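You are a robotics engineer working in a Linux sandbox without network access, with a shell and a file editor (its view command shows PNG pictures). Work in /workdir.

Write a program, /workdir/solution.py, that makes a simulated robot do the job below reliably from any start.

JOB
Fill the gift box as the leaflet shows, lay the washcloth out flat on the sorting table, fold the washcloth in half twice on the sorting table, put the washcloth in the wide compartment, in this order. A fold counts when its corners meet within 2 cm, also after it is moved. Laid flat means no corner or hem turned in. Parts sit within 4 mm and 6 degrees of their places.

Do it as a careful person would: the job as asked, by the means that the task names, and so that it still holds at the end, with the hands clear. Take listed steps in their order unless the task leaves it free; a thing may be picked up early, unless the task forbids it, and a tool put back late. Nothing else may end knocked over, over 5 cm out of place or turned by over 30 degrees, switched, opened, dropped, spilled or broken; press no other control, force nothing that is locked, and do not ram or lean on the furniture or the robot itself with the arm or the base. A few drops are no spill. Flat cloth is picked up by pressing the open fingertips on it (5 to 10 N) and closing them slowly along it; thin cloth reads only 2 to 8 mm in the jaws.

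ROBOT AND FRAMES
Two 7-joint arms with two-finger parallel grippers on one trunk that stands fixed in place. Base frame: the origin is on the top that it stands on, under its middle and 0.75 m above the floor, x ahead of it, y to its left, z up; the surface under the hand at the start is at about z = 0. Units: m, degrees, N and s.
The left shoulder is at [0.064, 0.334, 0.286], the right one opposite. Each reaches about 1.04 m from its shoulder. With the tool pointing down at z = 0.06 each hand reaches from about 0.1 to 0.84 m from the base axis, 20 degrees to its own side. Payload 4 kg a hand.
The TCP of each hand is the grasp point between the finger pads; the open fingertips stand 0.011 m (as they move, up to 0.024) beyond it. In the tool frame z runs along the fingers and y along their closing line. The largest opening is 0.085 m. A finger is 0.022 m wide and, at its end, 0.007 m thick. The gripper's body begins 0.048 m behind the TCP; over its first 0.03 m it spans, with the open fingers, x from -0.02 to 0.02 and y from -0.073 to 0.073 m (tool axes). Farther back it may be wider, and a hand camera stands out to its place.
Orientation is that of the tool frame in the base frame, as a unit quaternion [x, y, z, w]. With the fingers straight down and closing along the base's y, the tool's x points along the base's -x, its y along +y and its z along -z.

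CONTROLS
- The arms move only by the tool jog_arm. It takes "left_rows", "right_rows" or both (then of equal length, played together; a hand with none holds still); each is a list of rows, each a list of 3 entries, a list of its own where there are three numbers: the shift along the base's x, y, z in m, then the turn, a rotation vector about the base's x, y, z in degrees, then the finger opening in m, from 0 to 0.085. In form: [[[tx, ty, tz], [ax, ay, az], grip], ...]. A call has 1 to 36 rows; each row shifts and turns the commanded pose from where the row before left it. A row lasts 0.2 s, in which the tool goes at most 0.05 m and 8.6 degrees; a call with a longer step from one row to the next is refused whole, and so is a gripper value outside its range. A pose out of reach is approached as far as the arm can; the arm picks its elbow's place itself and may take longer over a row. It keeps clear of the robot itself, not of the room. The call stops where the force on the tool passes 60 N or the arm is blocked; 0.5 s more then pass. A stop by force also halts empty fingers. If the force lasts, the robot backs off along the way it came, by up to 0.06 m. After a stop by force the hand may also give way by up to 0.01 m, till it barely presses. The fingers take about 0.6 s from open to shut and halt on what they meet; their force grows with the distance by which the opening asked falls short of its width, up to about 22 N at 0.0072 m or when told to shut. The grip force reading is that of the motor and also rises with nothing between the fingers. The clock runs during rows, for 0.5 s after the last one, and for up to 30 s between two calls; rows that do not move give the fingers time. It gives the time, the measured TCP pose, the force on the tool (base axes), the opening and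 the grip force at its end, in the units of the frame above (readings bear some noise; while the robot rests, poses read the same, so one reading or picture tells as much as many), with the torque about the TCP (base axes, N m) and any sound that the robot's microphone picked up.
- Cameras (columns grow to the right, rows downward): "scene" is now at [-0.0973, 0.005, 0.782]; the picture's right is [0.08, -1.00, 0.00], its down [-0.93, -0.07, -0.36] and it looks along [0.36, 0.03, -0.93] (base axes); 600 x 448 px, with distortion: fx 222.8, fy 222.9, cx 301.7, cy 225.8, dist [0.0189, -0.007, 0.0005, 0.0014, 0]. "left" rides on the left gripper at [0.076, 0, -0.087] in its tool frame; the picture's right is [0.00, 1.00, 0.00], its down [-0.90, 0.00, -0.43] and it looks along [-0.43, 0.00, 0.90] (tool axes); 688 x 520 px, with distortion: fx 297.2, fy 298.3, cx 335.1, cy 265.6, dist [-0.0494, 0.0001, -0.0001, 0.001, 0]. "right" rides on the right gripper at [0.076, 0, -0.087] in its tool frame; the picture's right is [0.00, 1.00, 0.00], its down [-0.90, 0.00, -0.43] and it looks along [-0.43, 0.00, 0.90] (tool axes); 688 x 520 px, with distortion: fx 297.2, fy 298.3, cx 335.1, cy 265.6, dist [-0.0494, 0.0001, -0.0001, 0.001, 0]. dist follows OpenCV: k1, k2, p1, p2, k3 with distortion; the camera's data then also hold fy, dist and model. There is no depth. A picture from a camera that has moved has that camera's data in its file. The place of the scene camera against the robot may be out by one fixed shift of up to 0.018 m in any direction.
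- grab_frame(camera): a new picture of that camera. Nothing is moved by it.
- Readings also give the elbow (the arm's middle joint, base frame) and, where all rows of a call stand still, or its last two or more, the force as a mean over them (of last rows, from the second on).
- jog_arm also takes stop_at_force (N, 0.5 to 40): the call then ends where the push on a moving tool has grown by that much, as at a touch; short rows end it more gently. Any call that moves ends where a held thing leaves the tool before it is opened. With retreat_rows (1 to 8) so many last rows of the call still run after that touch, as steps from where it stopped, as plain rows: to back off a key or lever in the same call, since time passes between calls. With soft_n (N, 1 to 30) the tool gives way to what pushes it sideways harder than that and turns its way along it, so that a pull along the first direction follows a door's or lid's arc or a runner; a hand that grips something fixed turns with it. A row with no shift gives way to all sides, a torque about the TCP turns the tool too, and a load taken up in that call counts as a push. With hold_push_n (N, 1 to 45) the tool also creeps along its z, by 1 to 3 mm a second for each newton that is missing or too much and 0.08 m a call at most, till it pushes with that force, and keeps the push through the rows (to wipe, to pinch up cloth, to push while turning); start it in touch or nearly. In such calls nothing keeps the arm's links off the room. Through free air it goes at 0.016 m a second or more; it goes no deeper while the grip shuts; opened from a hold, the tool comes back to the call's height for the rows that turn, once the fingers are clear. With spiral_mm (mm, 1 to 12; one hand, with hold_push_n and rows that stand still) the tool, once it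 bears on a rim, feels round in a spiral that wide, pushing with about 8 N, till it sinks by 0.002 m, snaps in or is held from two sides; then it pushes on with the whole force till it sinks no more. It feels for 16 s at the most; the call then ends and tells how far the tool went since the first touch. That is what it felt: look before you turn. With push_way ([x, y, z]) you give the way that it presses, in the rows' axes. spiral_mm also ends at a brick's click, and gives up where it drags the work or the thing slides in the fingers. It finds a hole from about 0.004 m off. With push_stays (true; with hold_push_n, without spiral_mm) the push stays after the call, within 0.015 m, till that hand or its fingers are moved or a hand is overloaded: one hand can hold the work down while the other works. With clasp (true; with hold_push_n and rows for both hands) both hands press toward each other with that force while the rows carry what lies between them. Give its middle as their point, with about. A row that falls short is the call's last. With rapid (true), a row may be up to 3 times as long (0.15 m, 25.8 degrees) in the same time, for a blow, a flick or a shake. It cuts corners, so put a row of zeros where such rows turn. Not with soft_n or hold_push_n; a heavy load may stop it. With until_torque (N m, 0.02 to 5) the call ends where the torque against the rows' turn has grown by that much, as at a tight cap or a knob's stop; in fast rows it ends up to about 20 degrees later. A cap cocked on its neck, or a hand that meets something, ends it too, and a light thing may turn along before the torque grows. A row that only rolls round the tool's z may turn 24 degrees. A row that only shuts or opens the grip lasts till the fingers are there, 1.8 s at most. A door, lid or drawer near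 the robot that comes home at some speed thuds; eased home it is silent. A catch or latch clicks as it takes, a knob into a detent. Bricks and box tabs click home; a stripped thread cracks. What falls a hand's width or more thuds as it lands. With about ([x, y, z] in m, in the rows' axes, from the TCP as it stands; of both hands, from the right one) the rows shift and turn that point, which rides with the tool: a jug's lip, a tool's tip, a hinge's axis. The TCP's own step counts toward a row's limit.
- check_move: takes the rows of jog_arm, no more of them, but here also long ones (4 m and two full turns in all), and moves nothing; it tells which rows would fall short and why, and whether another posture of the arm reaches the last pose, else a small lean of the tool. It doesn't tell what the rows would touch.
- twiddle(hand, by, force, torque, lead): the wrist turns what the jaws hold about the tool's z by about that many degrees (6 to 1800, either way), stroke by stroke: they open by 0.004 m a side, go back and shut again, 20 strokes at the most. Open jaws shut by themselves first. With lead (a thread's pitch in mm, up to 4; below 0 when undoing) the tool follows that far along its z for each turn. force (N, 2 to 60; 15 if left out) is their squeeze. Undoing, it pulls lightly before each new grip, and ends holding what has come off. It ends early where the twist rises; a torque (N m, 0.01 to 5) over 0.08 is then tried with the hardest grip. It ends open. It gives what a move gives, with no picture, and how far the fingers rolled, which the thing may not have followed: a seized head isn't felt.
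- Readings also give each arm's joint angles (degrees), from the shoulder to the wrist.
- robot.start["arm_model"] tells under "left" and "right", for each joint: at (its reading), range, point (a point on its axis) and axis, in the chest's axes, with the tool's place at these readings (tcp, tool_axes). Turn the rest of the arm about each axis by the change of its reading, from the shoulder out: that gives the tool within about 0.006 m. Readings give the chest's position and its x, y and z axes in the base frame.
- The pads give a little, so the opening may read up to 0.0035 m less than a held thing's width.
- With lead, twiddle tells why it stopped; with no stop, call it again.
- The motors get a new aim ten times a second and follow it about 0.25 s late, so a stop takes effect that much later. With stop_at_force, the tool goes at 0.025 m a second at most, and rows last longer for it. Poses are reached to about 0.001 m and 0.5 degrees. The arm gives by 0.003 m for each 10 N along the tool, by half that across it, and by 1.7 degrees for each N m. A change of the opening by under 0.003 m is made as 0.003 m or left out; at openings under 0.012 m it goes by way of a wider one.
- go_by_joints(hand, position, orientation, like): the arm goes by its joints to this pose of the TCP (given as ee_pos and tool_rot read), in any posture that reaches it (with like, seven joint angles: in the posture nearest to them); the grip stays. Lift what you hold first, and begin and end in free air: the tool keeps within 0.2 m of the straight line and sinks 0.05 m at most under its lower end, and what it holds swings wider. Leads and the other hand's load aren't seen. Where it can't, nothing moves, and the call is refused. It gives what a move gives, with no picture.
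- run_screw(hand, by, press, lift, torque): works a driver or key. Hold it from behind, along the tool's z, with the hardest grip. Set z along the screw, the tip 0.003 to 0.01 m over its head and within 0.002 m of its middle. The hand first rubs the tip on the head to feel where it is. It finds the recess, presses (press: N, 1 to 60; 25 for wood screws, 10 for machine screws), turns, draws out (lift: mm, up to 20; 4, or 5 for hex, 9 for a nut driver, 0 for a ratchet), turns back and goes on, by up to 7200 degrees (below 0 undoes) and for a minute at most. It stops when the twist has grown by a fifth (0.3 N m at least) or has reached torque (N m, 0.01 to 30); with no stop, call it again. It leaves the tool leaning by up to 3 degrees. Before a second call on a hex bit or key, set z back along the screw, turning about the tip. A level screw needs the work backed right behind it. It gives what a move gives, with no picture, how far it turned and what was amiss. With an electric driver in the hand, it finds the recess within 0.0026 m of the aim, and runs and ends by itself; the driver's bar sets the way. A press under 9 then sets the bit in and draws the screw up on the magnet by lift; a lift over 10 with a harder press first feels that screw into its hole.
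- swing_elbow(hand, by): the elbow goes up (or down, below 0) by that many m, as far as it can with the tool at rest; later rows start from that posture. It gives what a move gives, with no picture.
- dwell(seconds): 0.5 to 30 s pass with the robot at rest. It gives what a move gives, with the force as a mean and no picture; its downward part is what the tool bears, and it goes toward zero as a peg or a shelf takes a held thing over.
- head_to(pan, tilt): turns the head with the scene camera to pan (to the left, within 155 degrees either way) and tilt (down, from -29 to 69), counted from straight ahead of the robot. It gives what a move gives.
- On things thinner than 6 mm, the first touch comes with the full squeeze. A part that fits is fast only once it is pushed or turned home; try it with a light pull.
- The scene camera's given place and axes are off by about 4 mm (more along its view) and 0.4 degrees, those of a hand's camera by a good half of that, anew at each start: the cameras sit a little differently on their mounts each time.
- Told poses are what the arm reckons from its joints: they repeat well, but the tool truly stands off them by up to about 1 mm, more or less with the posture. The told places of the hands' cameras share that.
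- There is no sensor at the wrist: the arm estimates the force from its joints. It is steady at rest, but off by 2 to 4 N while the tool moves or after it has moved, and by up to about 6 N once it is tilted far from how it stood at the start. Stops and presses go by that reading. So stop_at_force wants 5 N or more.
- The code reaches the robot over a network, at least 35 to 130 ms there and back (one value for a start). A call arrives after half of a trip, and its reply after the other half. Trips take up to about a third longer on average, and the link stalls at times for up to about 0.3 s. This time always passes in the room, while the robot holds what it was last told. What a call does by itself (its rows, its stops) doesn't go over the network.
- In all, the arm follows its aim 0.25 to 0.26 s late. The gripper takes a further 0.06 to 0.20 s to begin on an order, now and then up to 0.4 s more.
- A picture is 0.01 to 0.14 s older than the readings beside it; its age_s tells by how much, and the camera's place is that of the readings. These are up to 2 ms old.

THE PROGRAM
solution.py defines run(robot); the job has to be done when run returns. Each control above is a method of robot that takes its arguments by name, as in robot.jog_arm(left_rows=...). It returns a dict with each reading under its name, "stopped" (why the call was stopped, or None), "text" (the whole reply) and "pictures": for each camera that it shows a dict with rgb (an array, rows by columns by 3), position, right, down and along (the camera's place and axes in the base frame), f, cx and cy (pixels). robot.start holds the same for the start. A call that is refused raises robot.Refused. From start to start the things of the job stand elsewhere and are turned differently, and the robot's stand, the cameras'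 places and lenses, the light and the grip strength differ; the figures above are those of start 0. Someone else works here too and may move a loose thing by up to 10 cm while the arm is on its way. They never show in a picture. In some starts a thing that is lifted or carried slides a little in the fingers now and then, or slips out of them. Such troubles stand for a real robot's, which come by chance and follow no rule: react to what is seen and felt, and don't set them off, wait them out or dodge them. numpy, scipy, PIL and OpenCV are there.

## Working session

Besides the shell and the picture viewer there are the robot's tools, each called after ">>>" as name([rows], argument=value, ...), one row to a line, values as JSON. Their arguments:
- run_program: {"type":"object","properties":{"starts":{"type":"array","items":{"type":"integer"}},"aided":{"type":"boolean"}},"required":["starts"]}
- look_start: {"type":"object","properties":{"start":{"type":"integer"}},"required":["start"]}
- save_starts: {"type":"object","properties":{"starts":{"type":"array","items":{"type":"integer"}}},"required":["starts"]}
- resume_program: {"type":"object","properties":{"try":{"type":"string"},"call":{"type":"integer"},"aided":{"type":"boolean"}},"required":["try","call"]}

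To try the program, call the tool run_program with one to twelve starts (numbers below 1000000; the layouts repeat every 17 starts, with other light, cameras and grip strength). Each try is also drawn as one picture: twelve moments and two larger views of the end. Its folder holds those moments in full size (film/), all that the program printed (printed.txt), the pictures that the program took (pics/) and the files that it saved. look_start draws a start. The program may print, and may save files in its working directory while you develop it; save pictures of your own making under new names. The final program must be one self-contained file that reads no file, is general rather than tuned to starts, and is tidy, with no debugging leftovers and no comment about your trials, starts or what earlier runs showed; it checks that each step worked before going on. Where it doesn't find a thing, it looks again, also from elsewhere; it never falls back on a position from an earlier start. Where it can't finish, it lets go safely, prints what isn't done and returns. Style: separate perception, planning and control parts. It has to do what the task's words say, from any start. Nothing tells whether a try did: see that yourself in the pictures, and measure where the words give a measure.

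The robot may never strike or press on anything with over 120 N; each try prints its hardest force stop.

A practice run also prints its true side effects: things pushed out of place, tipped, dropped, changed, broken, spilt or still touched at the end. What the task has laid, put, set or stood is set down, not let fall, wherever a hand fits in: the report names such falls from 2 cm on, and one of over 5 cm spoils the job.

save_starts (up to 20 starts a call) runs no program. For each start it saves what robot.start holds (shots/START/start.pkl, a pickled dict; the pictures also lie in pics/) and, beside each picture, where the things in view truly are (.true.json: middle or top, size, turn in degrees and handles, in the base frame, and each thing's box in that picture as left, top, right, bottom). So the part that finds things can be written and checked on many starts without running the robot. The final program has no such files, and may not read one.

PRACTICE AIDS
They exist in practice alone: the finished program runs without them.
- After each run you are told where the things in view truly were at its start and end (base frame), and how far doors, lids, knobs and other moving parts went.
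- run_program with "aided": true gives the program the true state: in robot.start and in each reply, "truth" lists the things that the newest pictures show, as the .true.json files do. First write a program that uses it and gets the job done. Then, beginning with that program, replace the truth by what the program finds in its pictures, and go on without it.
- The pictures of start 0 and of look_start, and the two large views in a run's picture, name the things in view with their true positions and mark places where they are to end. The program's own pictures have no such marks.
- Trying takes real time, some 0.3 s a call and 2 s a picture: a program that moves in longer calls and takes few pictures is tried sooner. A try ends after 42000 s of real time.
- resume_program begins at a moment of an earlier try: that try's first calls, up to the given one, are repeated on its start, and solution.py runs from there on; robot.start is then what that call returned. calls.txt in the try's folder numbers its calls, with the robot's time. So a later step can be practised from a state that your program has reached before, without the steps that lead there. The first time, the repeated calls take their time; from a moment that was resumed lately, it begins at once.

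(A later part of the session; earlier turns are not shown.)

```bash
cd /workdir; cat src/a_head.py src/b_geometry.py src/c_control.py src/n_worker.py
```

```text
"""Fill the gift box as its leaflet shows, then flatten, fold and pack the washcloth.

Parts: geometry, control (Arms), perception (views, box, parts, leaflet, cloth), planning
(Room and the plan_* functions) and the job itself. Units are metres, degrees and newtons.
"""
import copy
import itertools
import math
from contextlib import suppress
from dataclasses import dataclass, replace
from functools import cached_property, lru_cache

import cv2
import numpy as np
from scipy import ndimage
from scipy.optimize import least_squares, linear_sum_assignment
from scipy.spatial.transform import Rotation

HANDS = ("left", "right")
OTHER = {"left": "right", "right": "left"}

# The robot's own build.
SHOULDER = {"left": np.array([0.06, 0.33, 0.286]), "right": np.array([0.06, -0.33, 0.286])}
UPPER_ARM, FOREARM, WRIST_TO_TCP = 0.4208, 0.3143, 0.3095
POST_RADIUS = 0.046
WIDE_OPEN = 0.085
CAMERA_OFFSET, CAMERA_HEIGHT = 0.076, 0.087

# The things of the job.
BOX_HALF = np.array([0.089, 0.1425])
BOX_FLOOR, BOX_RIM, BOX_WALL = 0.010, 0.056, 0.003
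DIVIDER, WIDE_MIDDLE, NARROW_MIDDLE = -0.034, 0.0535, -0.0875
BOARD_TOP = 0.006
LONG_STRIP, SHORT_STRIP, STRIP_HEIGHT, STRIP_THICKNESS = 0.170, 0.102, 0.04, 0.003
HOLDER_FLOOR, SLOT_OFFSET = 0.008, 0.029
JAR_RADIUS, JAR_HEIGHT, LID_RADIUS = 0.0225, 0.067, 0.0185
LEAFLET_HALF_WIDTH, LEAFLET_DEPTH, LEAFLET_RIDGE, LEAFLET_HEIGHT = 0.21, 0.193, 0.157, 0.265
CLOTH_SIDE = 0.264


class Failed(Exception):
    """A step did not work out; the text says which."""


# ======================================================================================
# Geometry
# ======================================================================================

UP = np.array([0.0, 0.0, 1.0])


def unit(angle):
    """Level unit vector at a bearing."""
    return np.array([math.cos(math.radians(angle)), math.sin(math.radians(angle)), 0.0])


def bearing(vector):
    return math.degrees(math.atan2(vector[1], vector[0]))


def wrap(angle, period=360.0):
    return (angle + period / 2) % period - period / 2


def at_height(point, z):
    return np.array([point[0], point[1], z])


def span(a, b):
    """Level distance between two points."""
    return math.hypot(a[0] - b[0], a[1] - b[1])


def crossing(a, along_a, b, along_b):
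    """Where two level lines meet."""
    return a + along_a * np.cross(b - a, along_b)[2] / (np.cross(along_a, along_b)[2] or 1e-9)


@dataclass
class Frame:
    """A frame with u along its yaw, v to the left of that and z up.

    `lean` is a level vector: the way its z leans, as long as the angle.
    """
    origin: np.ndarray
    yaw: float
    lean: np.ndarray = (0.0, 0.0, 0.0)

    @property
    def tilt(self):
        return math.hypot(*self.lean)

    @property
    def axes(self):
        level = np.array([unit(self.yaw), unit(self.yaw + 90), UP])
        if not self.tilt:
            return level
        return Rotation.from_rotvec(np.cross(UP, self.lean), degrees=True).apply(level)

    def moved(self, shift, turn=0.0, pitch=0.0, roll=0.0):
        """Shifted along its own axes, turned, and leant toward its u and its v."""
        return Frame(self.to_base(shift), self.yaw + turn,
                     self.lean + pitch * unit(self.yaw) + roll * unit(self.yaw + 90))

    def carried(self, old, new):
        """Where this frame gets to when what it stands on goes from `old` to `new`."""
        return Frame(new.to_base(old.to_local(self.origin)), self.yaw + new.yaw - old.yaw, self.lean)

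    def at(self, u, v, z=0.0):
        return self.to_base(np.array([u, v, z]))

    def to_base(self, points):
        return self.origin + np.asarray(points) @ self.axes

    def to_local(self, points):
        return (np.asarray(points) - self.origin) @ self.axes.T


def finger_length(opening):
    """How far the fingertips stand beyond the TCP."""
    return 0.024 - 0.013 * (opening / WIDE_OPEN) ** 2


@dataclass
class Pose:
    """A hand that points down, turned by `yaw` and then leant, with its opening.

    The camera sits on the side opposite to `yaw` and the fingers close square to it.
    `lean` is a level vector: the way the fingers point, as long as their angle.
    """
    p: np.ndarray
    yaw: float
    lean: np.ndarray = (0.0, 0.0, 0.0)
    grip: float = 0.0

    @property
    def rot(self):
        tilt = Rotation.from_rotvec(np.cross(self.lean, UP), degrees=True)
        turn = Rotation.from_euler("z", self.yaw, degrees=True)
        return (tilt * turn).as_matrix() @ np.diag([-1.0, 1.0, -1.0])

    @property
    def tip(self):
        return self.p + self.rot[:, 2] * finger_length(self.grip)

    @classmethod
    def from_tip(cls, tip, yaw, lean=(0.0, 0.0, 0.0), grip=0.0):
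        pose = cls(np.asarray(tip, float), yaw, np.asarray(lean, float), grip)
        return pose.shifted(-pose.rot[:, 2] * finger_length(grip))

    @classmethod
    def from_rotation(cls, p, rot, near_yaw, grip):
        way = rot[:, 2]
        lean = unit(bearing(way)) * math.degrees(math.acos(np.clip(-way[2], -1, 1)))
        upright = Rotation.from_rotvec(np.cross(UP, lean), degrees=True).apply(rot[:, 0])
        return cls(np.array(p, float), near_yaw + wrap(bearing(-upright) - near_yaw), lean, grip)

    def shifted(self, by):
        return replace(self, p=self.p + by)

    def raised(self, by):
        return self.shifted(UP * by)

    def opened(self, grip):
        return replace(self, grip=grip)

    def blend(self, other, share):
        def mix(a, b):
            return (1 - share) * np.asarray(a) + share * np.asarray(b)
        return Pose(mix(self.p, other.p), float(mix(self.yaw, other.yaw)),
                    mix(self.lean, other.lean), other.grip)


def turn_between(a, b):
    return Rotation.from_matrix(b.rot @ a.rot.T).as_rotvec(degrees=True)


def wrist_of(pose):
    return pose.p - WRIST_TO_TCP * pose.rot[:, 2]


def highest_elbow(hand, pose):
    arm = wrist_of(pose) - SHOULDER[hand]
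    length = np.linalg.norm(arm)
    along = arm / length
    across = UP - along * along[2]
    part = min(UPPER_ARM, (length ** 2 + UPPER_ARM ** 2 - FOREARM ** 2) / (2 * length))
    return (SHOULDER[hand] + along * part
            + across / np.linalg.norm(across) * math.sqrt(UPPER_ARM ** 2 - part ** 2))


def wrist_bearing(hand, pose):
    """Bearing of the wrist from the shoulder; the yaw has one turn of travel from there."""
    return bearing(wrist_of(pose) - SHOULDER[hand])


def wound(hand, pose):
    """The same pose with its yaw counted within the travel of the last joint."""
    start = wrist_bearing(hand, pose)
    return replace(pose, yaw=start + (pose.yaw - start) % 360)


# ======================================================================================
# Control
# ======================================================================================

class Stopped(Failed):
    """A move ended before its goal."""


class Arms:
    """Moves the hands through poses and keeps the latest readings."""

    ROWS_PER_CALL = 36
    TURN_PER_ROW = 8.0
    ARRIVED = 0.02

    def __init__(self, robot):
        self.robot = robot
        self.reading = robot.start
        self.mount = {camera: np.zeros(6) for camera in (*HANDS, "scene")}
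        self.cast = {camera: np.ones(3) for camera in (*HANDS, "scene")}
        self.grip = {hand: min(self.opening(hand), WIDE_OPEN) for hand in HANDS}
        self.yaw = dict.fromkeys(HANDS, 0.0)
        self.yaw = {hand: wound(hand, self.pose(hand)).yaw for hand in HANDS}
        self.aim = {hand: self.pose(hand) for hand in HANDS}

    def pose(self, hand):
        rot = Rotation.from_quat(self.reading[hand + "_tool_rot"]).as_matrix()
        return Pose.from_rotation(self.reading[hand + "_ee_pos"], rot, self.yaw[hand],
                                  self.grip[hand])

    def commanded(self, hand):
        """Where the next rows start: the last aim, unless the hand is plainly somewhere else."""
        aim, now = self.aim[hand], self.pose(hand)
        near = math.dist(aim.p, now.p) < 0.0012 and np.linalg.norm(turn_between(aim, now)) < 0.7
        return aim.opened(now.grip) if near else now

    def opening(self, hand):
        return self.reading[hand + "_opening"]

    def force(self, hand):
        return np.array(self.reading[hand + "_ft_force"])

    def tips_apart(self):
        return np.linalg.norm(self.pose("left").tip - self.pose("right").tip)

    def look(self, camera):
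        reply = self.robot.grab_frame(camera=camera)
        log_picture(self, camera, reply) #DBG
        view = View(reply["pictures"][camera], self.cast[camera], self.reading.get(camera + "_opening"))
        return view.remounted(self.mount[camera])

    def wait(self, seconds):
        self.reading = self.robot.dwell(seconds=seconds)

    def _steps(self, paths, step):
        """Cut the hands' paths, played leg by leg together, into poses one row apart."""
        steps = {hand: [self.commanded(hand)] for hand in paths}
        for leg in zip(*paths.values()):
            starts = [poses[-1] for poses in steps.values()]
            count = max(math.ceil(max(
                np.linalg.norm(b.p - a.p) / step, 1e-6,
                math.hypot(abs(b.yaw - a.yaw) + 0.1 * np.linalg.norm(np.subtract(b.lean, a.lean)),
                           np.linalg.norm(np.subtract(b.lean, a.lean))) / self.TURN_PER_ROW))
                for a, b in zip(starts, leg))
            for poses, a, b in zip(steps.values(), starts, leg):
                poses += [a.blend(b, (k + 1) / count) for k in range(count)]
        return steps

    @staticmethod
    def _rows(poses):
        return [[(b.p - a.p).tolist(), turn_between(a, b).tolist(), float(b.grip)]
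                for a, b in zip(poses, poses[1:])]

    def _play(self, steps, **options):
        """One call. Returns why it ended early, or None."""
        rows = {hand + "_rows": self._rows(poses) for hand, poses in steps.items()}
        self.reading = self.robot.jog_arm(**rows, **options)
        trouble = self.reading["stopped"]
        for hand, poses in steps.items():
            now = self.pose(hand)
            nearest = min(poses[::-1], key=lambda q: np.linalg.norm(q.p - now.p)
                          + 0.002 * abs(wrap(q.yaw - now.yaw)))
            self.yaw[hand] = nearest.yaw
            self.aim[hand] = self.pose(hand) if trouble else poses[-1]
            self.grip[hand] = nearest.grip if trouble else poses[-1].grip
            slack = 0.3 if "out of reach" in self.reading["text"] else 1.0
            if not trouble and (np.linalg.norm(poses[-1].p - now.p) > self.ARRIVED * slack
                                or np.linalg.norm(turn_between(now, poses[-1])) > 12 * slack):
                trouble = f"the {hand} arm fell short"
        log_jog(self, steps, trouble) #DBG
        return trouble

    def move(self, paths, step=0.045, **options):
        """Follow `paths` ({hand: [poses]}) at `step` metres a row; raises Stopped."""
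        steps = self._steps(paths, step)
        for first in range(0, len(next(iter(steps.values()))) - 1, self.ROWS_PER_CALL):
            trouble = self._play({hand: poses[first:first + self.ROWS_PER_CALL + 1]
                                  for hand, poses in steps.items()}, **options)
            if trouble:
                raise Stopped(trouble)

    def carry(self, paths, step):
        """Like move; arms that get in each other's way make for the goal again with raised elbows."""
        for hand in paths:
            self.raise_elbow(hand)
        try:
            self.move(paths, step)
        except Stopped:
            if self.reading["stopped"]:
                raise
            for hand in paths:
                self.raise_elbow(hand)
            self.move({hand: path[-1:] for hand, path in paths.items()}, step)

    def go(self, hand, *poses, step=0.045, **options):
        self.move({hand: list(poses)}, step, **options)

    def probe(self, goals, force=5.0, step=0.02):
        """Creep toward `goals` ({hand: pose}); True if a hand met resistance on the way."""
        return self._feel({hand: [goal] for hand, goal in goals.items()}, force, step)

    def creep(self, hand, poses, force, step=0.02):
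        """Like probe, for one hand along several poses."""
        return self._feel({hand: poses}, force, step)

    def _feel(self, paths, force, step):
        try:
            self.move(paths, step, stop_at_force=force)
        except Stopped:
            if not self.reading["stopped"]:
                raise
            return True
        return False

    def trim(self, hand):
        """Make up for what the hand lags behind its aim, sideways and in yaw."""
        aim, now = self.commanded(hand), self.pose(hand)
        self.go(hand, replace(aim, p=aim.p + at_height(aim.p - now.p, 0), yaw=2 * aim.yaw - now.yaw))
        self.aim[hand] = aim
        print("   trim", np.round(ab((aim.p - now.p) * 1e3), 1), "%.2f" % (aim.yaw - now.yaw), "->", np.round(ab((aim.p - self.pose(hand).p) * 1e3), 1), "%.2f" % (aim.yaw - self.pose(hand).yaw)) #DBG

    def press(self, hand, poses, force):
        """Play `poses`, one to a row, while the hand bears on what is under it."""
        now = self.pose(hand)
        poses = [pose.shifted(now.p - poses[0].p) for pose in poses]
        rows = [[(b.tip - a.tip).tolist(), [0.0, 0.0, 0.0], float(b.grip)]
                for a, b in zip(poses[:1] * 2 + poses, poses[:1] + poses)]
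        self.reading = self.robot.jog_arm(**{hand + "_rows": rows}, hold_push_n=force)
        self.grip[hand] = poses[-1].grip

    def raise_elbow(self, hand):
        """The elbow drifts over many moves, which would run the shoulder into its stop."""
        drift = math.dist(self.reading[hand + "_elbow"], highest_elbow(hand, self.pose(hand)))
        if drift > 0.08:
            before = self.reading[hand + "_joint angles"] #DBG
            self.reading = self.robot.swing_elbow(hand=hand, by=0.3)
            print("   elbow", hand, "%.3f -> %.3f" % (drift, math.dist(self.reading[hand + "_elbow"], highest_elbow(hand, self.pose(hand)))), before, self.reading[hand + "_joint angles"], ab(self.pose(hand).p)) #DBG

    def unwind(self, hand, pose):
        """Go to `pose` by the joints if the arm has rolled over; only for hands in free air."""
        there = math.dist(self.pose(hand).p, pose.p) < self.ARRIVED
        if there and abs(self.reading[hand + "_joint angles"][2]) < 45:
            return
        sign, way = (1 if hand == "right" else -1), wrist_bearing(hand, pose)
        print("   unwind", hand, self.reading[hand + "_joint angles"]) #DBG
        try:
            self.reading = self.robot.go_by_joints(
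                hand=hand, position=pose.p.tolist(),
                orientation=Rotation.from_matrix(pose.rot).as_quat().tolist(),
                like=[sign * way, 18, 0, 93, 0, 71, sign * (pose.yaw - way - 180)])
        except self.robot.Refused as refusal:
            raise Stopped(str(refusal)) from refusal
        print("   ->", self.reading[hand + "_joint angles"]) #DBG
        self.yaw[hand] = pose.yaw
        self.aim[hand] = self.pose(hand)

    def set_grip(self, hand, opening):
        self.go(hand, self.commanded(hand).opened(opening))

    def can_follow(self, paths):
        """Ask the robot whether the paths are in reach and clear of its own body."""
        steps = self._steps(paths, 0.045)
        count = len(next(iter(steps.values()))) - 1
        picks = np.unique(np.linspace(0, count, min(count, 24) + 1).round().astype(int))
        rows = {hand + "_rows": self._rows([poses[k] for k in picks])
                for hand, poses in steps.items()}
        text = self.robot.check_move(**rows)["text"] #DBG
        if "every row is in reach" not in text: print("   check:", text[:260]) #DBG
        return "every row is in reach" in text #DBG
        return "every row is in reach" in self.robot.check_move(**rows)["text"]


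# ======================================================================================
# The job: getting to know the table
# ======================================================================================

class Worker:
    """What the steps of the job share: the arms, the room and the ways between places."""

    def __init__(self, arms, room):
        self.arms, self.room = arms, room

    def travel(self, hand, goal, step=0.045):
        """An arm that falls short gets a second go with its elbow raised."""
        with suppress(Stopped):
            return self.arms.go(hand, *plan_route(self.room, self.arms.pose(hand), goal), step=step)
        self.arms.raise_elbow(hand)
        self.arms.go(hand, *plan_route(self.room, self.arms.pose(hand), goal), step=step)

    def park(self, hand):
        arms = self.arms
        if span(arms.pose(hand).p, PARKED[hand].p) < 0.02:
            return
        try:
            self.travel(hand, PARKED[hand])
        except Stopped:
            if self.room.clearance(arms.pose(hand)) < 0.1 or arms.pose(hand).p[2] < 0.2:
                raise
        arms.raise_elbow(hand)
        arms.unwind(hand, PARKED[hand])

    def look_from(self, hand, pose):
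        self.travel(hand, pose)
        return self.arms.look(hand)

    def look_at(self, hand, target, height, yaws):
        return self.look_from(hand, plan_view(self.room, hand, np.asarray(target), height, yaws))

    def follow_box(self, view):
        """Measure the box again in a picture of the right hand: it stands on a loose board."""
        old = self.room.box
        fit = fit_box([view], old)
        print("  box", fit and (np.round((fit.frame.origin - old.origin) * 1e3, 1), "%.2f" % (fit.frame.yaw - old.yaw), fit.pieces)) #DBG
        if fit is None:
            target = old.at(0, 0, BOX_RIM)
            fit = spot_box(self.look_at("right", target, 0.35, [self.arms.pose("right").yaw]), target)
            if fit is None:
                raise Failed("the box is not in sight")
        self.room.move_box(fit.frame)

    def find_leaflet(self):
        """Look from high above, ahead of the robot first and then to the sides."""
        for x, y in ((0.3, -0.13), (0.3, 0.05), (0.4, -0.25), (0.2, -0.1), (0.45, 0.1)):
            view = self.look_at("left", (x, y, 0), 0.5, (225, 180, 270))
            fit = spot_leaflet(view, (x, y))
            if fit:
                self.room.leaflet = fit.frame
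                return
        raise Failed("the leaflet is not in sight")


class Survey(Worker):

    def rise(self):
        """Nothing is known of the table yet, so the hands first go straight up."""
        poses = {hand: self.arms.pose(hand) for hand in HANDS}
        with suppress(Stopped):
            self.arms.move({hand: [pose.raised(max(0.0, 0.36 - pose.p[2]))]
                            for hand, pose in poses.items()})

    def find_box(self):
        """Measure the box; its rim and floor also tell how the right camera sits and tints."""
        for x, y in ((0.38, -0.5), (0.3, -0.35), (0.5, -0.35), (0.25, -0.6), (0.5, -0.6)):
            overview = self.look_at("right", (x, y, 0), 0.45, (45, 90, 135))
            fit = spot_box(overview, (x, y))
            if fit:
                self.room.box = box = fit.frame
                views = [self.look_at("right", box.at(0.02, -0.05, BOX_RIM), height, [box.yaw + turn])
                         for height, turn in ((0.2, 90), (0.17, 180), (0.2, 270))]
                fit = fit_box([overview] + views, box, mount_free=True)
            if fit:
                self.room.box, self.arms.mount["right"] = fit.frame, fit.mount
                self.arms.cast["right"] = white_of(views[0], fit.frame)
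                print("box", ab(fit.frame.origin), fit.frame.yaw, fit.agreement, fit.mount) #DBG
                return
        raise Failed("the gift box is not in sight")

    def adjust_left_camera(self):
        box = self.room.box
        view = self.look_at("left", box.at(0, 0.03, BOX_RIM), 0.24, [box.yaw + 180, box.yaw + 270])
        fit = fit_box([view], box, NO_PLAY, mount_free=True)
        if fit:
            self.arms.mount["left"] = fit.mount
        self.arms.cast["left"] = white_of(view, box)

    def read_leaflet(self):
        for u, height in ((0.1, 0.27), (0.13, 0.23), (-0.1, 0.27), (0.0, 0.33)):
            leaflet = self.room.leaflet
            view = self.look_at("left", leaflet.at(u, 0, 0.04), height, [leaflet.yaw + 270])
            rows = read_plan(view, leaflet)
            if rows:
                return rows
            self.find_leaflet()
        raise Failed("the leaflet's plan could not be read")
```

```bash
cd /workdir; cat src/o_box_job.py src/k_box_plan.py src/f_parts.py
```

```text
# ======================================================================================
# The job: the gift box
# ======================================================================================

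class BoxWork(Worker):
    """The right hand puts the parts into the box one by one."""

    # Where to look for parts and with which yaw, in the box's frame. Strips are seen at a slant.
    JAR_VANTAGES = ((0.22, -0.02, 90), (0.25, 0.08, 270), (0.05, -0.05, 90), (0.35, -0.1, 90))
    STRIP_VANTAGES = ((0.21, 0.15, 270), (0.22, -0.1, 90), (0.1, 0.05, 180), (0.3, 0.05, 0))

    def __init__(self, arms, room):
        super().__init__(arms, room)
        self.placed = []

    def note_jars(self, view):
        """Keep track of the jars that are still to be packed."""
        jars = self.room.jars
        for colour in COLOURS.keys() - {part.colour for part in self.placed}:
            known = jars[colour].origin if colour in jars else self.room.box.at(0.22, -0.07)
            for place in sorted(spot_jars(view, colour), key=lambda place: span(place, known)):
                lid = span(place, known) < 0.3 and outline_jar([view], colour, place)
                if lid and lid_shows(view, colour, lid):
                    jars[colour] = lid
                    break

    def look_around(self, vantage=JAR_VANTAGES[0]):
        """A picture of the parts from high above."""
        u, v, turn = vantage
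        box = self.room.box
        view = self.look_at("right", box.at(u, v), 0.36, [box.yaw + turn, box.yaw + turn + 180])
        self.note_jars(view)
        return view

    def find_strip(self, part):
        """Measure a strip from beside its middle, where both ends show alike."""
        for vantage in self.STRIP_VANTAGES:
            view = self.look_around(vantage)
            strip = spot_strip(view, part.length, self.room.box.at(0.2, 0.03), 0.2, self.room.box)
            print("  rough", strip and true_part(part, strip), DBG["strip_fit"].pieces) #DBG
            if strip is None:
                continue
            side = math.copysign(1, strip.to_local(view.position)[1])
            view = self.look_at("right", strip.at(0, side * 0.045), 0.14, [strip.yaw - side * 90])
            strip = fit_strip([view], part.length, strip)
            print("  fine", strip and true_part(part, strip), DBG["strip_fit"].pieces) #DBG
            if strip:
                return strip
        raise Failed(f"the {part.name} is not in sight")

    def find_jar(self, part):
        """Measure a jar's lid from two sides."""
        for vantage in (None, *self.JAR_VANTAGES):
            if vantage:
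                self.look_around(vantage)
            if part.colour not in self.room.jars:
                continue
            views, lid = [], self.room.jars[part.colour]
            for turn in (90, 180):
                yaws = [self.room.box.yaw + turn + half for half in (0, 180)]
                views.append(self.look_from("right", plan_hover(self.room, lid.origin, yaws)))
                lid = fit_lid(views, part.colour, outline_jar(views, part.colour, lid.origin))
                print("  lid", lid and (true_part(part, lid), DBG["lid_fit"].pieces)) #DBG
                if lid is None:
                    break
            else:
                upright = Frame(lid.origin, 0.0) if lid.tilt < 5 else None
                return fit_lid(views, part.colour, upright, (0.01, 0.01, 0.005, 0, 0, 0)) or lid
        raise Failed(f"the {part.name} is not in sight")

    def take(self, part, grasp, start):
        """Grip the part; returns the grasp as it came out."""
        arms = self.arms
        pose = grasp.pose(start, grasp.wide)
        self.travel("right", pose.shifted(start.axes[2] * 0.06))
        if part.colour and not lid_shows(arms.look("right"), part.colour, start):
            raise Failed("it has been moved")
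        arms.go("right", pose.shifted(start.axes[2] * 0.03))
        if arms.probe({"right": pose}, force=8.0):
            raise Failed("something is in the fingers' way")
        arms.set_grip("right", 0.0)
        print("  gripped", arms.opening("right"), arms.force("right")) #DBG
        self.check_held(part)
        return grasp.as_taken(start, arms.pose("right"))

    def holds(self, part):
        return self.arms.grip["right"] == 0 and -0.0016 < self.arms.opening("right") - part.width < 0.003

    def check_held(self, part):
        if not self.holds(part):
            raise Failed("it is not in the fingers")

    def seat(self, part, grasp, end):
        """Lower the part till it stands; where it catches, try a little to the side."""
        arms = self.arms
        for along, across in JAR_OFFSETS if part.colour else STRIP_OFFSETS:
            seat = grasp.pose(end.moved((along, across, 0)))
            if along or across:
                above = arms.pose("right").p[2] - seat.p[2] + 0.005
                arms.go("right", arms.commanded("right").raised(0.005), seat.raised(above))
            arms.creep("right", [seat], 7.0, 0.02 if part.colour else 0.0018)
            self.check_held(part)
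            print("  seat %.4f" % (arms.pose("right").p[2] - seat.p[2]), along, across, arms.force("right"), bool(arms.reading["stopped"])) #DBG
            if arms.pose("right").p[2] - seat.p[2] < 0.01:
                return
        raise Failed("it does not go in")

    def let_go(self, grasp):
        loose = self.arms.commanded("right").opened(grasp.loose)
        self.arms.go("right", loose, loose.raised(0.01), loose.raised(0.025), loose.raised(0.09))

    def carry(self, part, grasp, start, end):
        poses = plan_carry(grasp, part, start, end)
        self.arms.go("right", *poses[:2], step=0.025)
        self.arms.look("right"); print("  lifted", true_in_hand(part, grasp, start, self.arms)) #DBG
        self.arms.go("right", *poses[2:], step=0.035)
        self.check_held(part)

    def set_in(self, part, grasp, end):
        arms = self.arms
        turn = round((end.yaw - part.goal(self.room.box).yaw) / 15) * 15
        self.follow_box(arms.look("right"))
        print("  above", true_in_hand(part, grasp, end, arms)) #DBG
        end = part.goal(self.room.box).moved((0, 0, 0), turn)
        first, *entry = plan_entry(grasp, part, end)
        arms.go("right", first.raised(0.016), first.raised(0.008), step=0.02)
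        if arms.creep("right", [first] + entry, force=7.0) and not part.colour:
            arms.look("right"); print("  caught", true_in_hand(part, grasp, end, arms)) #DBG
            raise Failed("it catches on the rim")
        arms.trim("right")
        self.seat(part, grasp, end)
        print("   end off", np.round(ab((arms.pose("right").p - grasp.pose(end).p) * 1e3), 1), "%.2f" % (arms.pose("right").yaw - grasp.pose(end).yaw)) #DBG
        arms.look("right"); print("  down", true_in_hand(part, grasp, end, arms)) #DBG
        self.let_go(grasp)
        arms.look("right"); print("  placed", true_part(part, end)) #DBG
        if min(math.dist(t["centre"], end.at(0, 0, -part.height / 2)) for t in DBG["truth"][part.name]) > 0.008: raise Exception("misplaced") #DBG

    def hand_back(self, part, grasp, start):
        """Stand a part that sits askew in the fingers down, to take it anew: a strip in its
        holder, a jar in the wide compartment."""
        arms = self.arms
        if part.colour:
            start = Frame(self.room.box.at(0, WIDE_MIDDLE, BOX_FLOOR + part.height), start.yaw)
        pose, over = arms.commanded("right"), plan_carry(grasp, part, start, start)[-1]
        arms.go("right", pose.raised(over.p[2] - pose.p[2]), over, over.raised(-0.04), step=0.03)
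        arms.probe({"right": grasp.pose(start)}, force=7.0)
        arms.look("right"); print("  handed back", arms.pose("right").p[2] - grasp.pose(start).p[2], true_in_hand(part, grasp, start, arms)) #DBG
        self.let_go(grasp)

    def back_off(self):
        """Open the fingers a little and draw them straight out."""
        pose = self.arms.pose("right")
        pose = pose.opened(max(pose.grip, min(self.arms.opening("right") + 0.01, WIDE_OPEN)))
        with suppress(Stopped):
            self.arms.go("right", pose, pose.raised(max(0.0, 0.16 - pose.p[2])), step=0.025)

    def pack(self, part):
        seen = self.find_jar(part) if part.colour else self.find_strip(part)
        self.room.jars.pop(part.colour, None)
        grasp, start, end = plan_grasp(self.room, part, seen, part.goal(self.room.box))
        grasp, box = self.take(part, grasp, start), self.room.box
        try:
            self.carry(part, grasp, start, end)
            self.set_in(part, grasp, end)
        except Failed:
            if self.holds(part):
                self.hand_back(part, grasp, start.carried(box, self.room.box))
            raise
        self.placed.append(part)
        self.room.note_packed(part)

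    def fill(self, parts):
        for part in parts:
            print(part.name, "t", self.arms.reading["t"]) #DBG
            for _ in range(4):
                try:
                    self.pack(part)
                    break
                except Failed as trouble:
                    print(f"The {part.name} needs another try: {trouble}")
                    self.back_off()
                    self.arms.look("right"); print("   truth", DBG["truth"].get(part.name)) #DBG
            else:
                raise Failed(f"the {part.name} is not in the box")


# ======================================================================================
# Planning: the parts of the gift box
# ======================================================================================

CARRY_HEIGHT = 0.094

# Shifts along and across the hand's plane that are tried in turn where a part does not go in.
STRIP_OFFSETS = ((0, 0), (0, 0), (0, 0.001), (0, -0.001), (0.001, 0), (-0.001, 0), (0, 0.002), (0, -0.002))
JAR_OFFSETS = ((0, 0), (0.004, 0), (-0.004, 0), (0, 0.003), (0, -0.003))


@dataclass
class Part:
    """A strip (with a length) or a jar (with a colour), and its place in the box's frame."""
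    name: str
    place: tuple
    length: float = 0.0
    colour: str = ""

    @property
    def height(self):
        return JAR_HEIGHT if self.colour else STRIP_HEIGHT

    @property
    def width(self):
        return 2 * LID_RADIUS if self.colour else STRIP_THICKNESS

    def goal(self, box):
        """The frame on its top when it is in its place."""
        u, v, turn = self.place
        return Frame(box.at(u, v, BOX_FLOOR + self.height), box.yaw + turn)


def plan_parts(rows):
    """The parts in the order of the leaflet; `rows` are the colours that it shows."""
    inner = BOX_HALF - BOX_WALL
    u, v = (inner[0] + SLOT_OFFSET) / 2, (inner[1] + NARROW_MIDDLE) / 2 + 0.0007
    return ([Part("long strip", (0, NARROW_MIDDLE, 0), LONG_STRIP)]
            + [Part("short strip", (side * SLOT_OFFSET, NARROW_MIDDLE, 90), SHORT_STRIP)
               for side in (-1, 1)]
            + [Part(colour + " jar", (column * u, NARROW_MIDDLE + side * v, 0), colour=colour)
               for row, side in zip(rows, (1, -1)) for colour, column in zip(row, (-1, 0, 1))])


@dataclass
class Grasp:
    """The right hand on a part: fingertips `along` its u and `depth` under its top, leant along u."""
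    along: float
    depth: float
    lean: float
    width: float

    def pose(self, frame, opening=0.0):
        local = Pose.from_tip((self.along, 0, -self.depth), 0.0, unit(0) * self.lean, self.width)
        return wound("right", Pose.from_rotation(frame.to_base(local.p), frame.axes.T @ local.rot,
                                                 0.0, opening))

    def as_taken(self, frame, pose):
        """The grasp that a hand at `pose` has on the part at `frame`."""
        tip, way = frame.to_local(pose.opened(self.width).tip), frame.axes @ pose.rot[:, 2]
        return Grasp(tip[0], -tip[2], math.degrees(math.atan2(way[0], -way[2])), self.width)

    @property
    def wide(self):
        """The opening with which the fingers come onto the part."""
        return 0.010 + 1.2 * self.width

    @property
    def loose(self):
        """The opening with which they let go of it."""
        return max(0.013, self.width + 0.005)


def grasp_room(room, grasp, frame, opening):
    """Room around the hand on its way down onto `frame`; negative where it does not reach."""
    poses = [grasp.pose(frame, opening).raised(by) for by in (0, 0.03, 0.09)]
    if not all(in_reach("right", pose) for pose in poses):
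        return -1.0
    return room.clearance(*poses, inside=True)


def plan_grasp(room, part, seen, goal):
    """A grasp that fits at both ends, with the part's frames there turned to suit it."""
    turns = range(0, 360, 15 if part.colour else 180)
    alongs = (0.0,) if part.length != SHORT_STRIP else (-0.032, -0.026, -0.02, 0.02, 0.026, 0.032)
    options = []
    for lean, along, turn in itertools.product(range(-40, 41, 4), alongs, turns):
        depth = (0.024 if part.length == LONG_STRIP else 0.016) - 0.011 * abs(math.sin(math.radians(lean)))
        grasp, end = Grasp(along, depth, lean, part.width), goal.moved((0, 0, 0), turn)
        clear = grasp_room(room, grasp, end, grasp.loose)
        if clear > 0.001:
            options.append((abs(lean) + 300 * abs(along) - 2500 * min(clear, 0.008), grasp, end))
    for _, grasp, end in sorted(options, key=lambda option: option[0]):
        starts = [(min(grasp_room(room, grasp, start, grasp.wide), 0.012), start)
                  for start in (replace(seen, yaw=(end if part.colour else seen).yaw + turn)
                                for turn in turns)]
        clear, start = max(starts, key=lambda pair: pair[0] - 1e-5 * abs(
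            grasp.pose(pair[1]).yaw - grasp.pose(end).yaw))
        if clear > 0.003:
            print("  grasp", part.name, grasp, "yaws %.0f %.0f" % (grasp.pose(start).yaw, grasp.pose(end).yaw), "room %.4f %.4f" % (clear, grasp_room(room, grasp, end, grasp.loose))) #DBG
            return grasp, start, end
    raise Failed(f"no room to take the {part.name}")


def plan_carry(grasp, part, start, end):
    """Poses that lift the part, turn it upright and bring it over its place."""
    top = CARRY_HEIGHT + part.height
    first, last = grasp.pose(start), grasp.pose(end)
    turn = last.yaw - first.yaw
    over = [grasp.pose(Frame(at_height((1 - share) * start.origin + share * end.origin, top),
                             start.yaw + turned * turn))
            for share, turned in ((0.0, 0.0), (0.25, 0.5), (0.5, 1.0), (1.0, 1.0))]
    return [first.raised(0.02)] + over


def plan_entry(grasp, part, end):
    """Poses that bring the part's foot under the rim. A strip has hardly any room at its ends,
    so one end dips in first and goes up to its wall before the other follows."""
    rise = BOX_RIM - BOX_FLOOR
    if part.colour:
        return [grasp.pose(end).raised(rise + 0.004)]
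    corner, pitch = np.array([-part.length / 2, 0, -part.height]), -math.degrees(0.008 / part.length)
    marks = [(0.003, 0.004, pitch), (0.003, -0.004, pitch), (-0.0008, -0.004, pitch),
             (-0.0008, -0.004, 0), (0.0, -0.0045, 0)]
    return [grasp.pose(end.moved(corner + [along, 0, rise + z], 0, pitch).moved(-corner))
            for along, z, pitch in marks]


def plan_hover(room, lid, yaws):
    """An open hand above a jar, which its camera then sees at a slant."""
    for yaw in yaws:
        pose = plan_pose(room, "right", lid + UP * 0.075, yaw, grips=(WIDE_OPEN,), most=10)
        if pose:
            return pose
    return plan_view(room, "right", lid, 0.18, yaws)


# ======================================================================================
# Perception: jars, strips and the leaflet's plan
# ======================================================================================

# Hue, its tolerance and the least saturation of each jar, under white light.
COLOURS = {"orange": (25, 12, 0.66), "yellow": (49, 11, 0.55), "green": (137, 30, 0.25),
           "blue": (217, 16, 0.36), "purple": (259, 23, 0.22), "pink": (329, 24, 0.2)}
ROUND = np.array([unit(angle) for angle in range(0, 361, 15)])
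LID_BORDER = Edges([(LID_RADIUS * a, LID_RADIUS * b, -unit(bearing(a + b)))
                    for a, b in zip(ROUND, ROUND[1:])])
JAR_HULL = np.concatenate([radius * ROUND[1:] - UP * depth for radius, depth in (
    (LID_RADIUS, 0), (JAR_RADIUS, 0.02), (JAR_RADIUS, 0.028), (JAR_RADIUS, JAR_HEIGHT))])


def white_of(view, box):
    """The colour in which this camera shows the white floor of the empty box."""
    floor = Grid(box, (-0.05, 0.05), (0.02, 0.1), 0.005).points(BOX_FLOOR)
    colour = np.median(view.sample(view.rgb, floor).reshape(-1, 3), axis=0)
    return colour / colour.mean()


def colour_mask(hsv, colour, floor=0.05):
    hue, tolerance, saturation = COLOURS[colour]
    return ((abs(wrap(hsv[..., 0] - hue)) < tolerance) & (hsv[..., 1] > saturation)
            & (hsv[..., 2] > floor))


def patches(mask, least):
    """Contours of the patches in `mask` that have at least so many pixels."""
    mask = cv2.morphologyEx(mask.astype(np.uint8), cv2.MORPH_OPEN, np.ones((3, 3)))
    contours = cv2.findContours(mask, cv2.RETR_EXTERNAL, cv2.CHAIN_APPROX_NONE)[0]
    return [contour[:, 0] for contour in contours if cv2.contourArea(contour) >= least]


def spot_jars(view, colour):
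    """Rough places of the patches that have a jar's colour and size, the likeliest first."""
    found = []
    for pixels in patches(colour_mask(view.hsv, colour), 60):
        if view.rays(pixels)[:, 2].max() < -0.2:
            rim = view.on_level(pixels, 0.06)
            area = cv2.contourArea(rim[:, :2].astype(np.float32))
            if 0.0006 < area < 0.0045:
                found.append((abs(area - 0.002), rim.mean(0)))
    return [place for _, place in sorted(found, key=lambda pair: pair[0])]


def outline_jar(views, colour, place):
    """The frame on the lid of the jar near `place`, by its coloured silhouette; or None.

    The lid and the shoulder have to fill the silhouette; label and shadow may hide the rest.
    """
    ways, reaches = ROUND[1:, :2].T, []
    for view in views:
        near = [pixels for pixels in patches(colour_mask(view.hsv, colour), 30)
                if span(view.on_level(pixels.mean(0), 0.05)[0], place) < 0.06]
        if not near:
            return None
        reaches.append((np.concatenate(near) @ ways).max(0) + 0.8)

    def frame(state):
        return Frame(state[:3], 0.0, at_height(state[3:], 0) * 1000).moved((0, 0, JAR_HEIGHT / 2))

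    def misses(state):
        models = [view.project(frame(state).to_base(JAR_HULL)) @ ways for view in views]
        return np.concatenate([np.clip(reach, model[:-len(ways.T)].max(0), model.max(0)) - reach
                               for model, reach in zip(models, reaches)])

    state = guess = np.r_[at_height(place, 0.038), 0, 0]
    for slack in (4, 1):
        state = least_squares(lambda s: np.r_[misses(s), (s - guess)[2:] / [0.004, 0.015, 0.015]],
                              state, loss="cauchy", f_scale=slack, x_scale=0.01).x
    return frame(state) if (abs(misses(state)) < 1.5).mean() > 0.6 else None


def fit_lid(views, colour, lid, play=(0.01, 0.01, 0.005, 0, 15, 15)):
    """The frame on the jar's lid near `lid`, by the lid's rim and the jar's flanks; or None."""
    if lid is None or not all(lid_shows(view, colour, lid) for view in views):
        return None
    sights = []
    for view in views:
        unlike = view.log_rgb - np.median(view.sample(view.log_rgb, lid.to_base(0.01 * ROUND)), axis=0)
        ways = bearing(lid.to_local(view.position)) + np.r_[-108:-60:12, 60:108:12]
        flanks = Edges([(JAR_RADIUS * unit(way) - UP * 0.021, JAR_RADIUS * unit(way + 12) - UP * 0.021,
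                         -unit(way + 6)) for way in ways])
        sights += [(view, -np.sqrt(np.linalg.norm(unlike, axis=2) + 0.3), LID_BORDER),
                   (view, -np.sqrt(2 * unlike.std(2) + 0.3), flanks)]
    fit = fit_edges(sights, lid, (0.004, 0.002, 0.001), 0.02, play)
    DBG["lid_fit"] = fit #DBG
    return fit.frame if fit.pieces > 18 * len(views) else None


def lid_shows(view, colour, lid):
    coloured = colour_mask(view.hsv, colour) & view.past_fingers
    return view.sample(coloured, lid.to_base(0.012 * ROUND)).mean() > 0.9


def strip_borders(length, seen_from):
    """Top and ends of the strip's face on its +v (1) or -v (-1) side."""
    u, v = length / 2, seen_from * STRIP_THICKNESS / 2
    return Edges([((0.004 - u, v, 0), (u - 0.004, v, 0), -UP)]
                 + [((side * u, v, -0.036), (side * u, v, -0.002), -side * unit(0))
                    for side in (-1, 1)], piece=0.008)


def fit_strip(views, length, strip, share=0.7, play=LEVEL_PLAY):
    """The frame on top of the strip near `strip`, if so much of its silhouette shows; or None."""
    sights = [(view, view.brown - 0.2 * view.log_rgb[..., 1],
               strip_borders(length, np.sign(strip.to_local(view.position)[1]))) for view in views]
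    fit = fit_edges(sights, strip, (0.005, 0.002, 0.001), 0.015, play)
    DBG["strip_fit"] = fit #DBG
    return fit.frame if fit.pieces > share * sum(len(edges.points) for *_, edges in sights) else None


def spot_strip(view, length, centre, reach, box):
    """A strip that stands in a holder, by its brown face against the board; None if not there."""
    u, heights = length / 2, (0.022, 0.032, 0.042)
    marks = np.array([(x, 0, z, 1) for x in np.linspace(0.004 - u, u - 0.004, 12) for z in heights]
                     + [(x, 0, 0.058, -1.5) for x in np.linspace(-u, u, 12)]
                     + [(side * (u + 0.006), 0, z, -3) for side in (-1, 1) for z in heights])
    brown = view.brown.copy()
    outline = box.to_base(list(itertools.product(*zip([*-BOX_HALF, 0], [*BOX_HALF, BOX_RIM]))))
    cv2.fillConvexPoly(brown, cv2.convexHull(view.project(outline).astype(np.int32)), 0.1)
    frame = search(view, brown, marks, centre, reach, range(-90, 90, 3), 0.002)
    frame.origin[2] = HOLDER_FLOOR + STRIP_HEIGHT
    return fit_strip([view], length, frame, 0.5)


def read_plan(view, leaflet):
    """The colours in the leaflet's view from above: the row at the divider, then the outer one."""
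    cell = 0.001
    u, up = np.meshgrid(np.arange(-LEAFLET_HALF_WIDTH, LEAFLET_HALF_WIDTH, cell),
                        np.arange(0, 0.15, cell))
    face = leaflet.to_base(u[..., None] * unit(0) + up[..., None] * FACE_UP)
    hsv = view.sample(view.hsv, face) * view.sample(view.past_fingers, face)[..., None]
    hsv[..., 0] = view.at_pixels(view.hsv[..., 0], view.project(face).round())
    hsv[..., 1] *= 1.25
    discs = {}
    for colour in COLOURS:
        circles = [(cv2.minEnclosingCircle(pixels), cv2.contourArea(pixels))
                   for pixels in patches(colour_mask(hsv, colour), 60)]
        discs[colour] = [np.array(centre) for (centre, radius), area in circles
                         if area > 0.6 * math.pi * radius ** 2]
    for centres in itertools.product(*discs.values()):
        order = sorted(zip(discs, centres), key=lambda pair: -pair[1][1])
        rows = [sorted(row, key=lambda pair: pair[1][0]) for row in (order[:3], order[3:])]
        places = np.array([[centre for _, centre in row] for row in rows])
        if max(np.ptp(places[..., 0], axis=0).max(), np.ptp(places[..., 1], axis=1).max()) < 5:
            return [[colour for colour, _ in row] for row in rows]
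    return None
```

```bash
cd /workdir; cat tmp/head.py; echo ------; cat tmp/r5.py; echo -----; cat dev/lg.sh; ls runs | tail -30; ls tmp | head -150
```

```text
def setup113(robot):
    arms, room = Arms(robot), Room()
    arms.mount["left"] = np.array([1.23e-03, 6.4e-04, 4.4e-05, -2.57e-03, -3.73e-03, 9.99e-03])
    arms.mount["right"] = np.array([0.00389, -0.00154, -0.00395, -0.00251, -0.00958, 0.01088])
    room.box = Frame(np.array([0.327, -0.419, 0]), -45)
    room.leaflet = Frame(np.array([0.394, -0.023, 0]) - unit(49) * 0.0965, -41)
    w = ClothWork(arms, room); w.make_room()
    return arms, room, w

def stereo(w, target, yaw):
    base = plan_view(w.room, "left", target, 0.17, [yaw])
    for shift in ((0, 0), (0.035, 0), (-0.035, 0), (0, 0.03)):
        w.look_from("left", base.shifted(P(*shift)))
    print("stereo", ab(target), fold_report())


def variant(V):
    n = int(open('/workdir/tmp/count').read()); open('/workdir/tmp/count', 'w').write(str(n + 1)); print(V[n]); return V[n]



def setup_from(robot, run, upto=10 ** 6):
    import glob
    arms, room, T = Arms(robot), Room(), {}
    for f in sorted(glob.glob('/workdir/runs/%s/v*.pkl' % run))[:upto]:
        p = pickle.load(open(f, 'rb'))
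        arms.mount[p['camera']], arms.cast[p['camera']] = p['mount'], p['cast']
        for t in p['truth'] or []: T[t['name']] = t
    L, B = T['gift leaflet'], T['gift box']
    room.leaflet = Frame(at_height(L['centre'], 0) - unit(L['yaw'] + 90) * 0.0965, L['yaw'])
    room.box = Frame(at_height(B['centre'], 0), B['yaw'])
    w = ClothWork(arms, room)
    w.lane, w.spread = plan_lane(room), plan_spread(room); w.strip = plan_strip(room, w.spread)
    return arms, room, w

def order_by_height():
    C = true_corners(); b, t = int(C[:, 2].argmin()), int(C[:, 2].argmax())
    if (t - b) % 4 == 1: DBG['order'] = [b, (b - 1) % 4, (b + 2) % 4, t]
    elif (t - b) % 4 == 3: DBG['order'] = [b, (b + 1) % 4, (b + 2) % 4, t]
    else: print("order?", C.tolist())
------

def run(robot):
    run = variant(eval(open('/workdir/tmp/jobs').read()))
    arms, room, w = setup_from(robot, run)
    def stop(): raise Exception("one round only")
    w.give_up_hold = stop
    try:
        w.pack()
    except Exception:
        import traceback; print('CRASH', traceback.format_exc()[-400:])
    print('end', arms.reading['t'])
-----
#!/bin/bash
# lg.sh run start [width]
echo "== $2"; grep -v -E "^\[[0-9]+\] (box|  strip|lane|   hang|   elbow|  tips|  edge|  tip)" runs/$1_start$2/log.txt | sed -E "s/np.float64//g; s/\('open ([0-9.]+) top [0-9.]+', .*\]\]\)/open \1/; s/lean \[ ?-?0\. +-?0\. +0\.\] //; s/\{'left': \((-?[0-9]+)[^}]*\}/\1/; s/; the commanded.*//; s/ +/ /g" | cut -c1-${3:-200}
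065_start123
065_start124
065_start125
065_start126
065_start127
065_start128
065_start129
065_start130
065_start131
065_start132
066_start125
067_start125
068_start130
069_start130
070_start130
071_start130
072_start125
073_start125
074_start130
075_start125
076_start125
077_start125
078_start130
079_start130
080_start125
081_start130
082_start0
083_start127
084_start127
085_start127
a.png
b.png
c.png
count
e.py
e1.py
e10.py
e11.py
e2.py
e3.py
e4.py
e5.py
e6.py
e7.py
e8.py
e9.py
ed.py
f1.py
f2.py
fit_arms.py
head.py
jobs
lay17.py
lib.py
m.jpg
m.png
m1.jpg
m2.jpg
mock
pairs2.pkl
place.py
pre.py
r1.py
r10.py
r2.py
r3.py
r4.py
r5.py
r6.py
r7.py
r8.py
r9.py
reg1.py
reg2.py
src_ctx10
t.py
t1.py
t2.py
t3.py
t4.py
t5.py
t6.py
```

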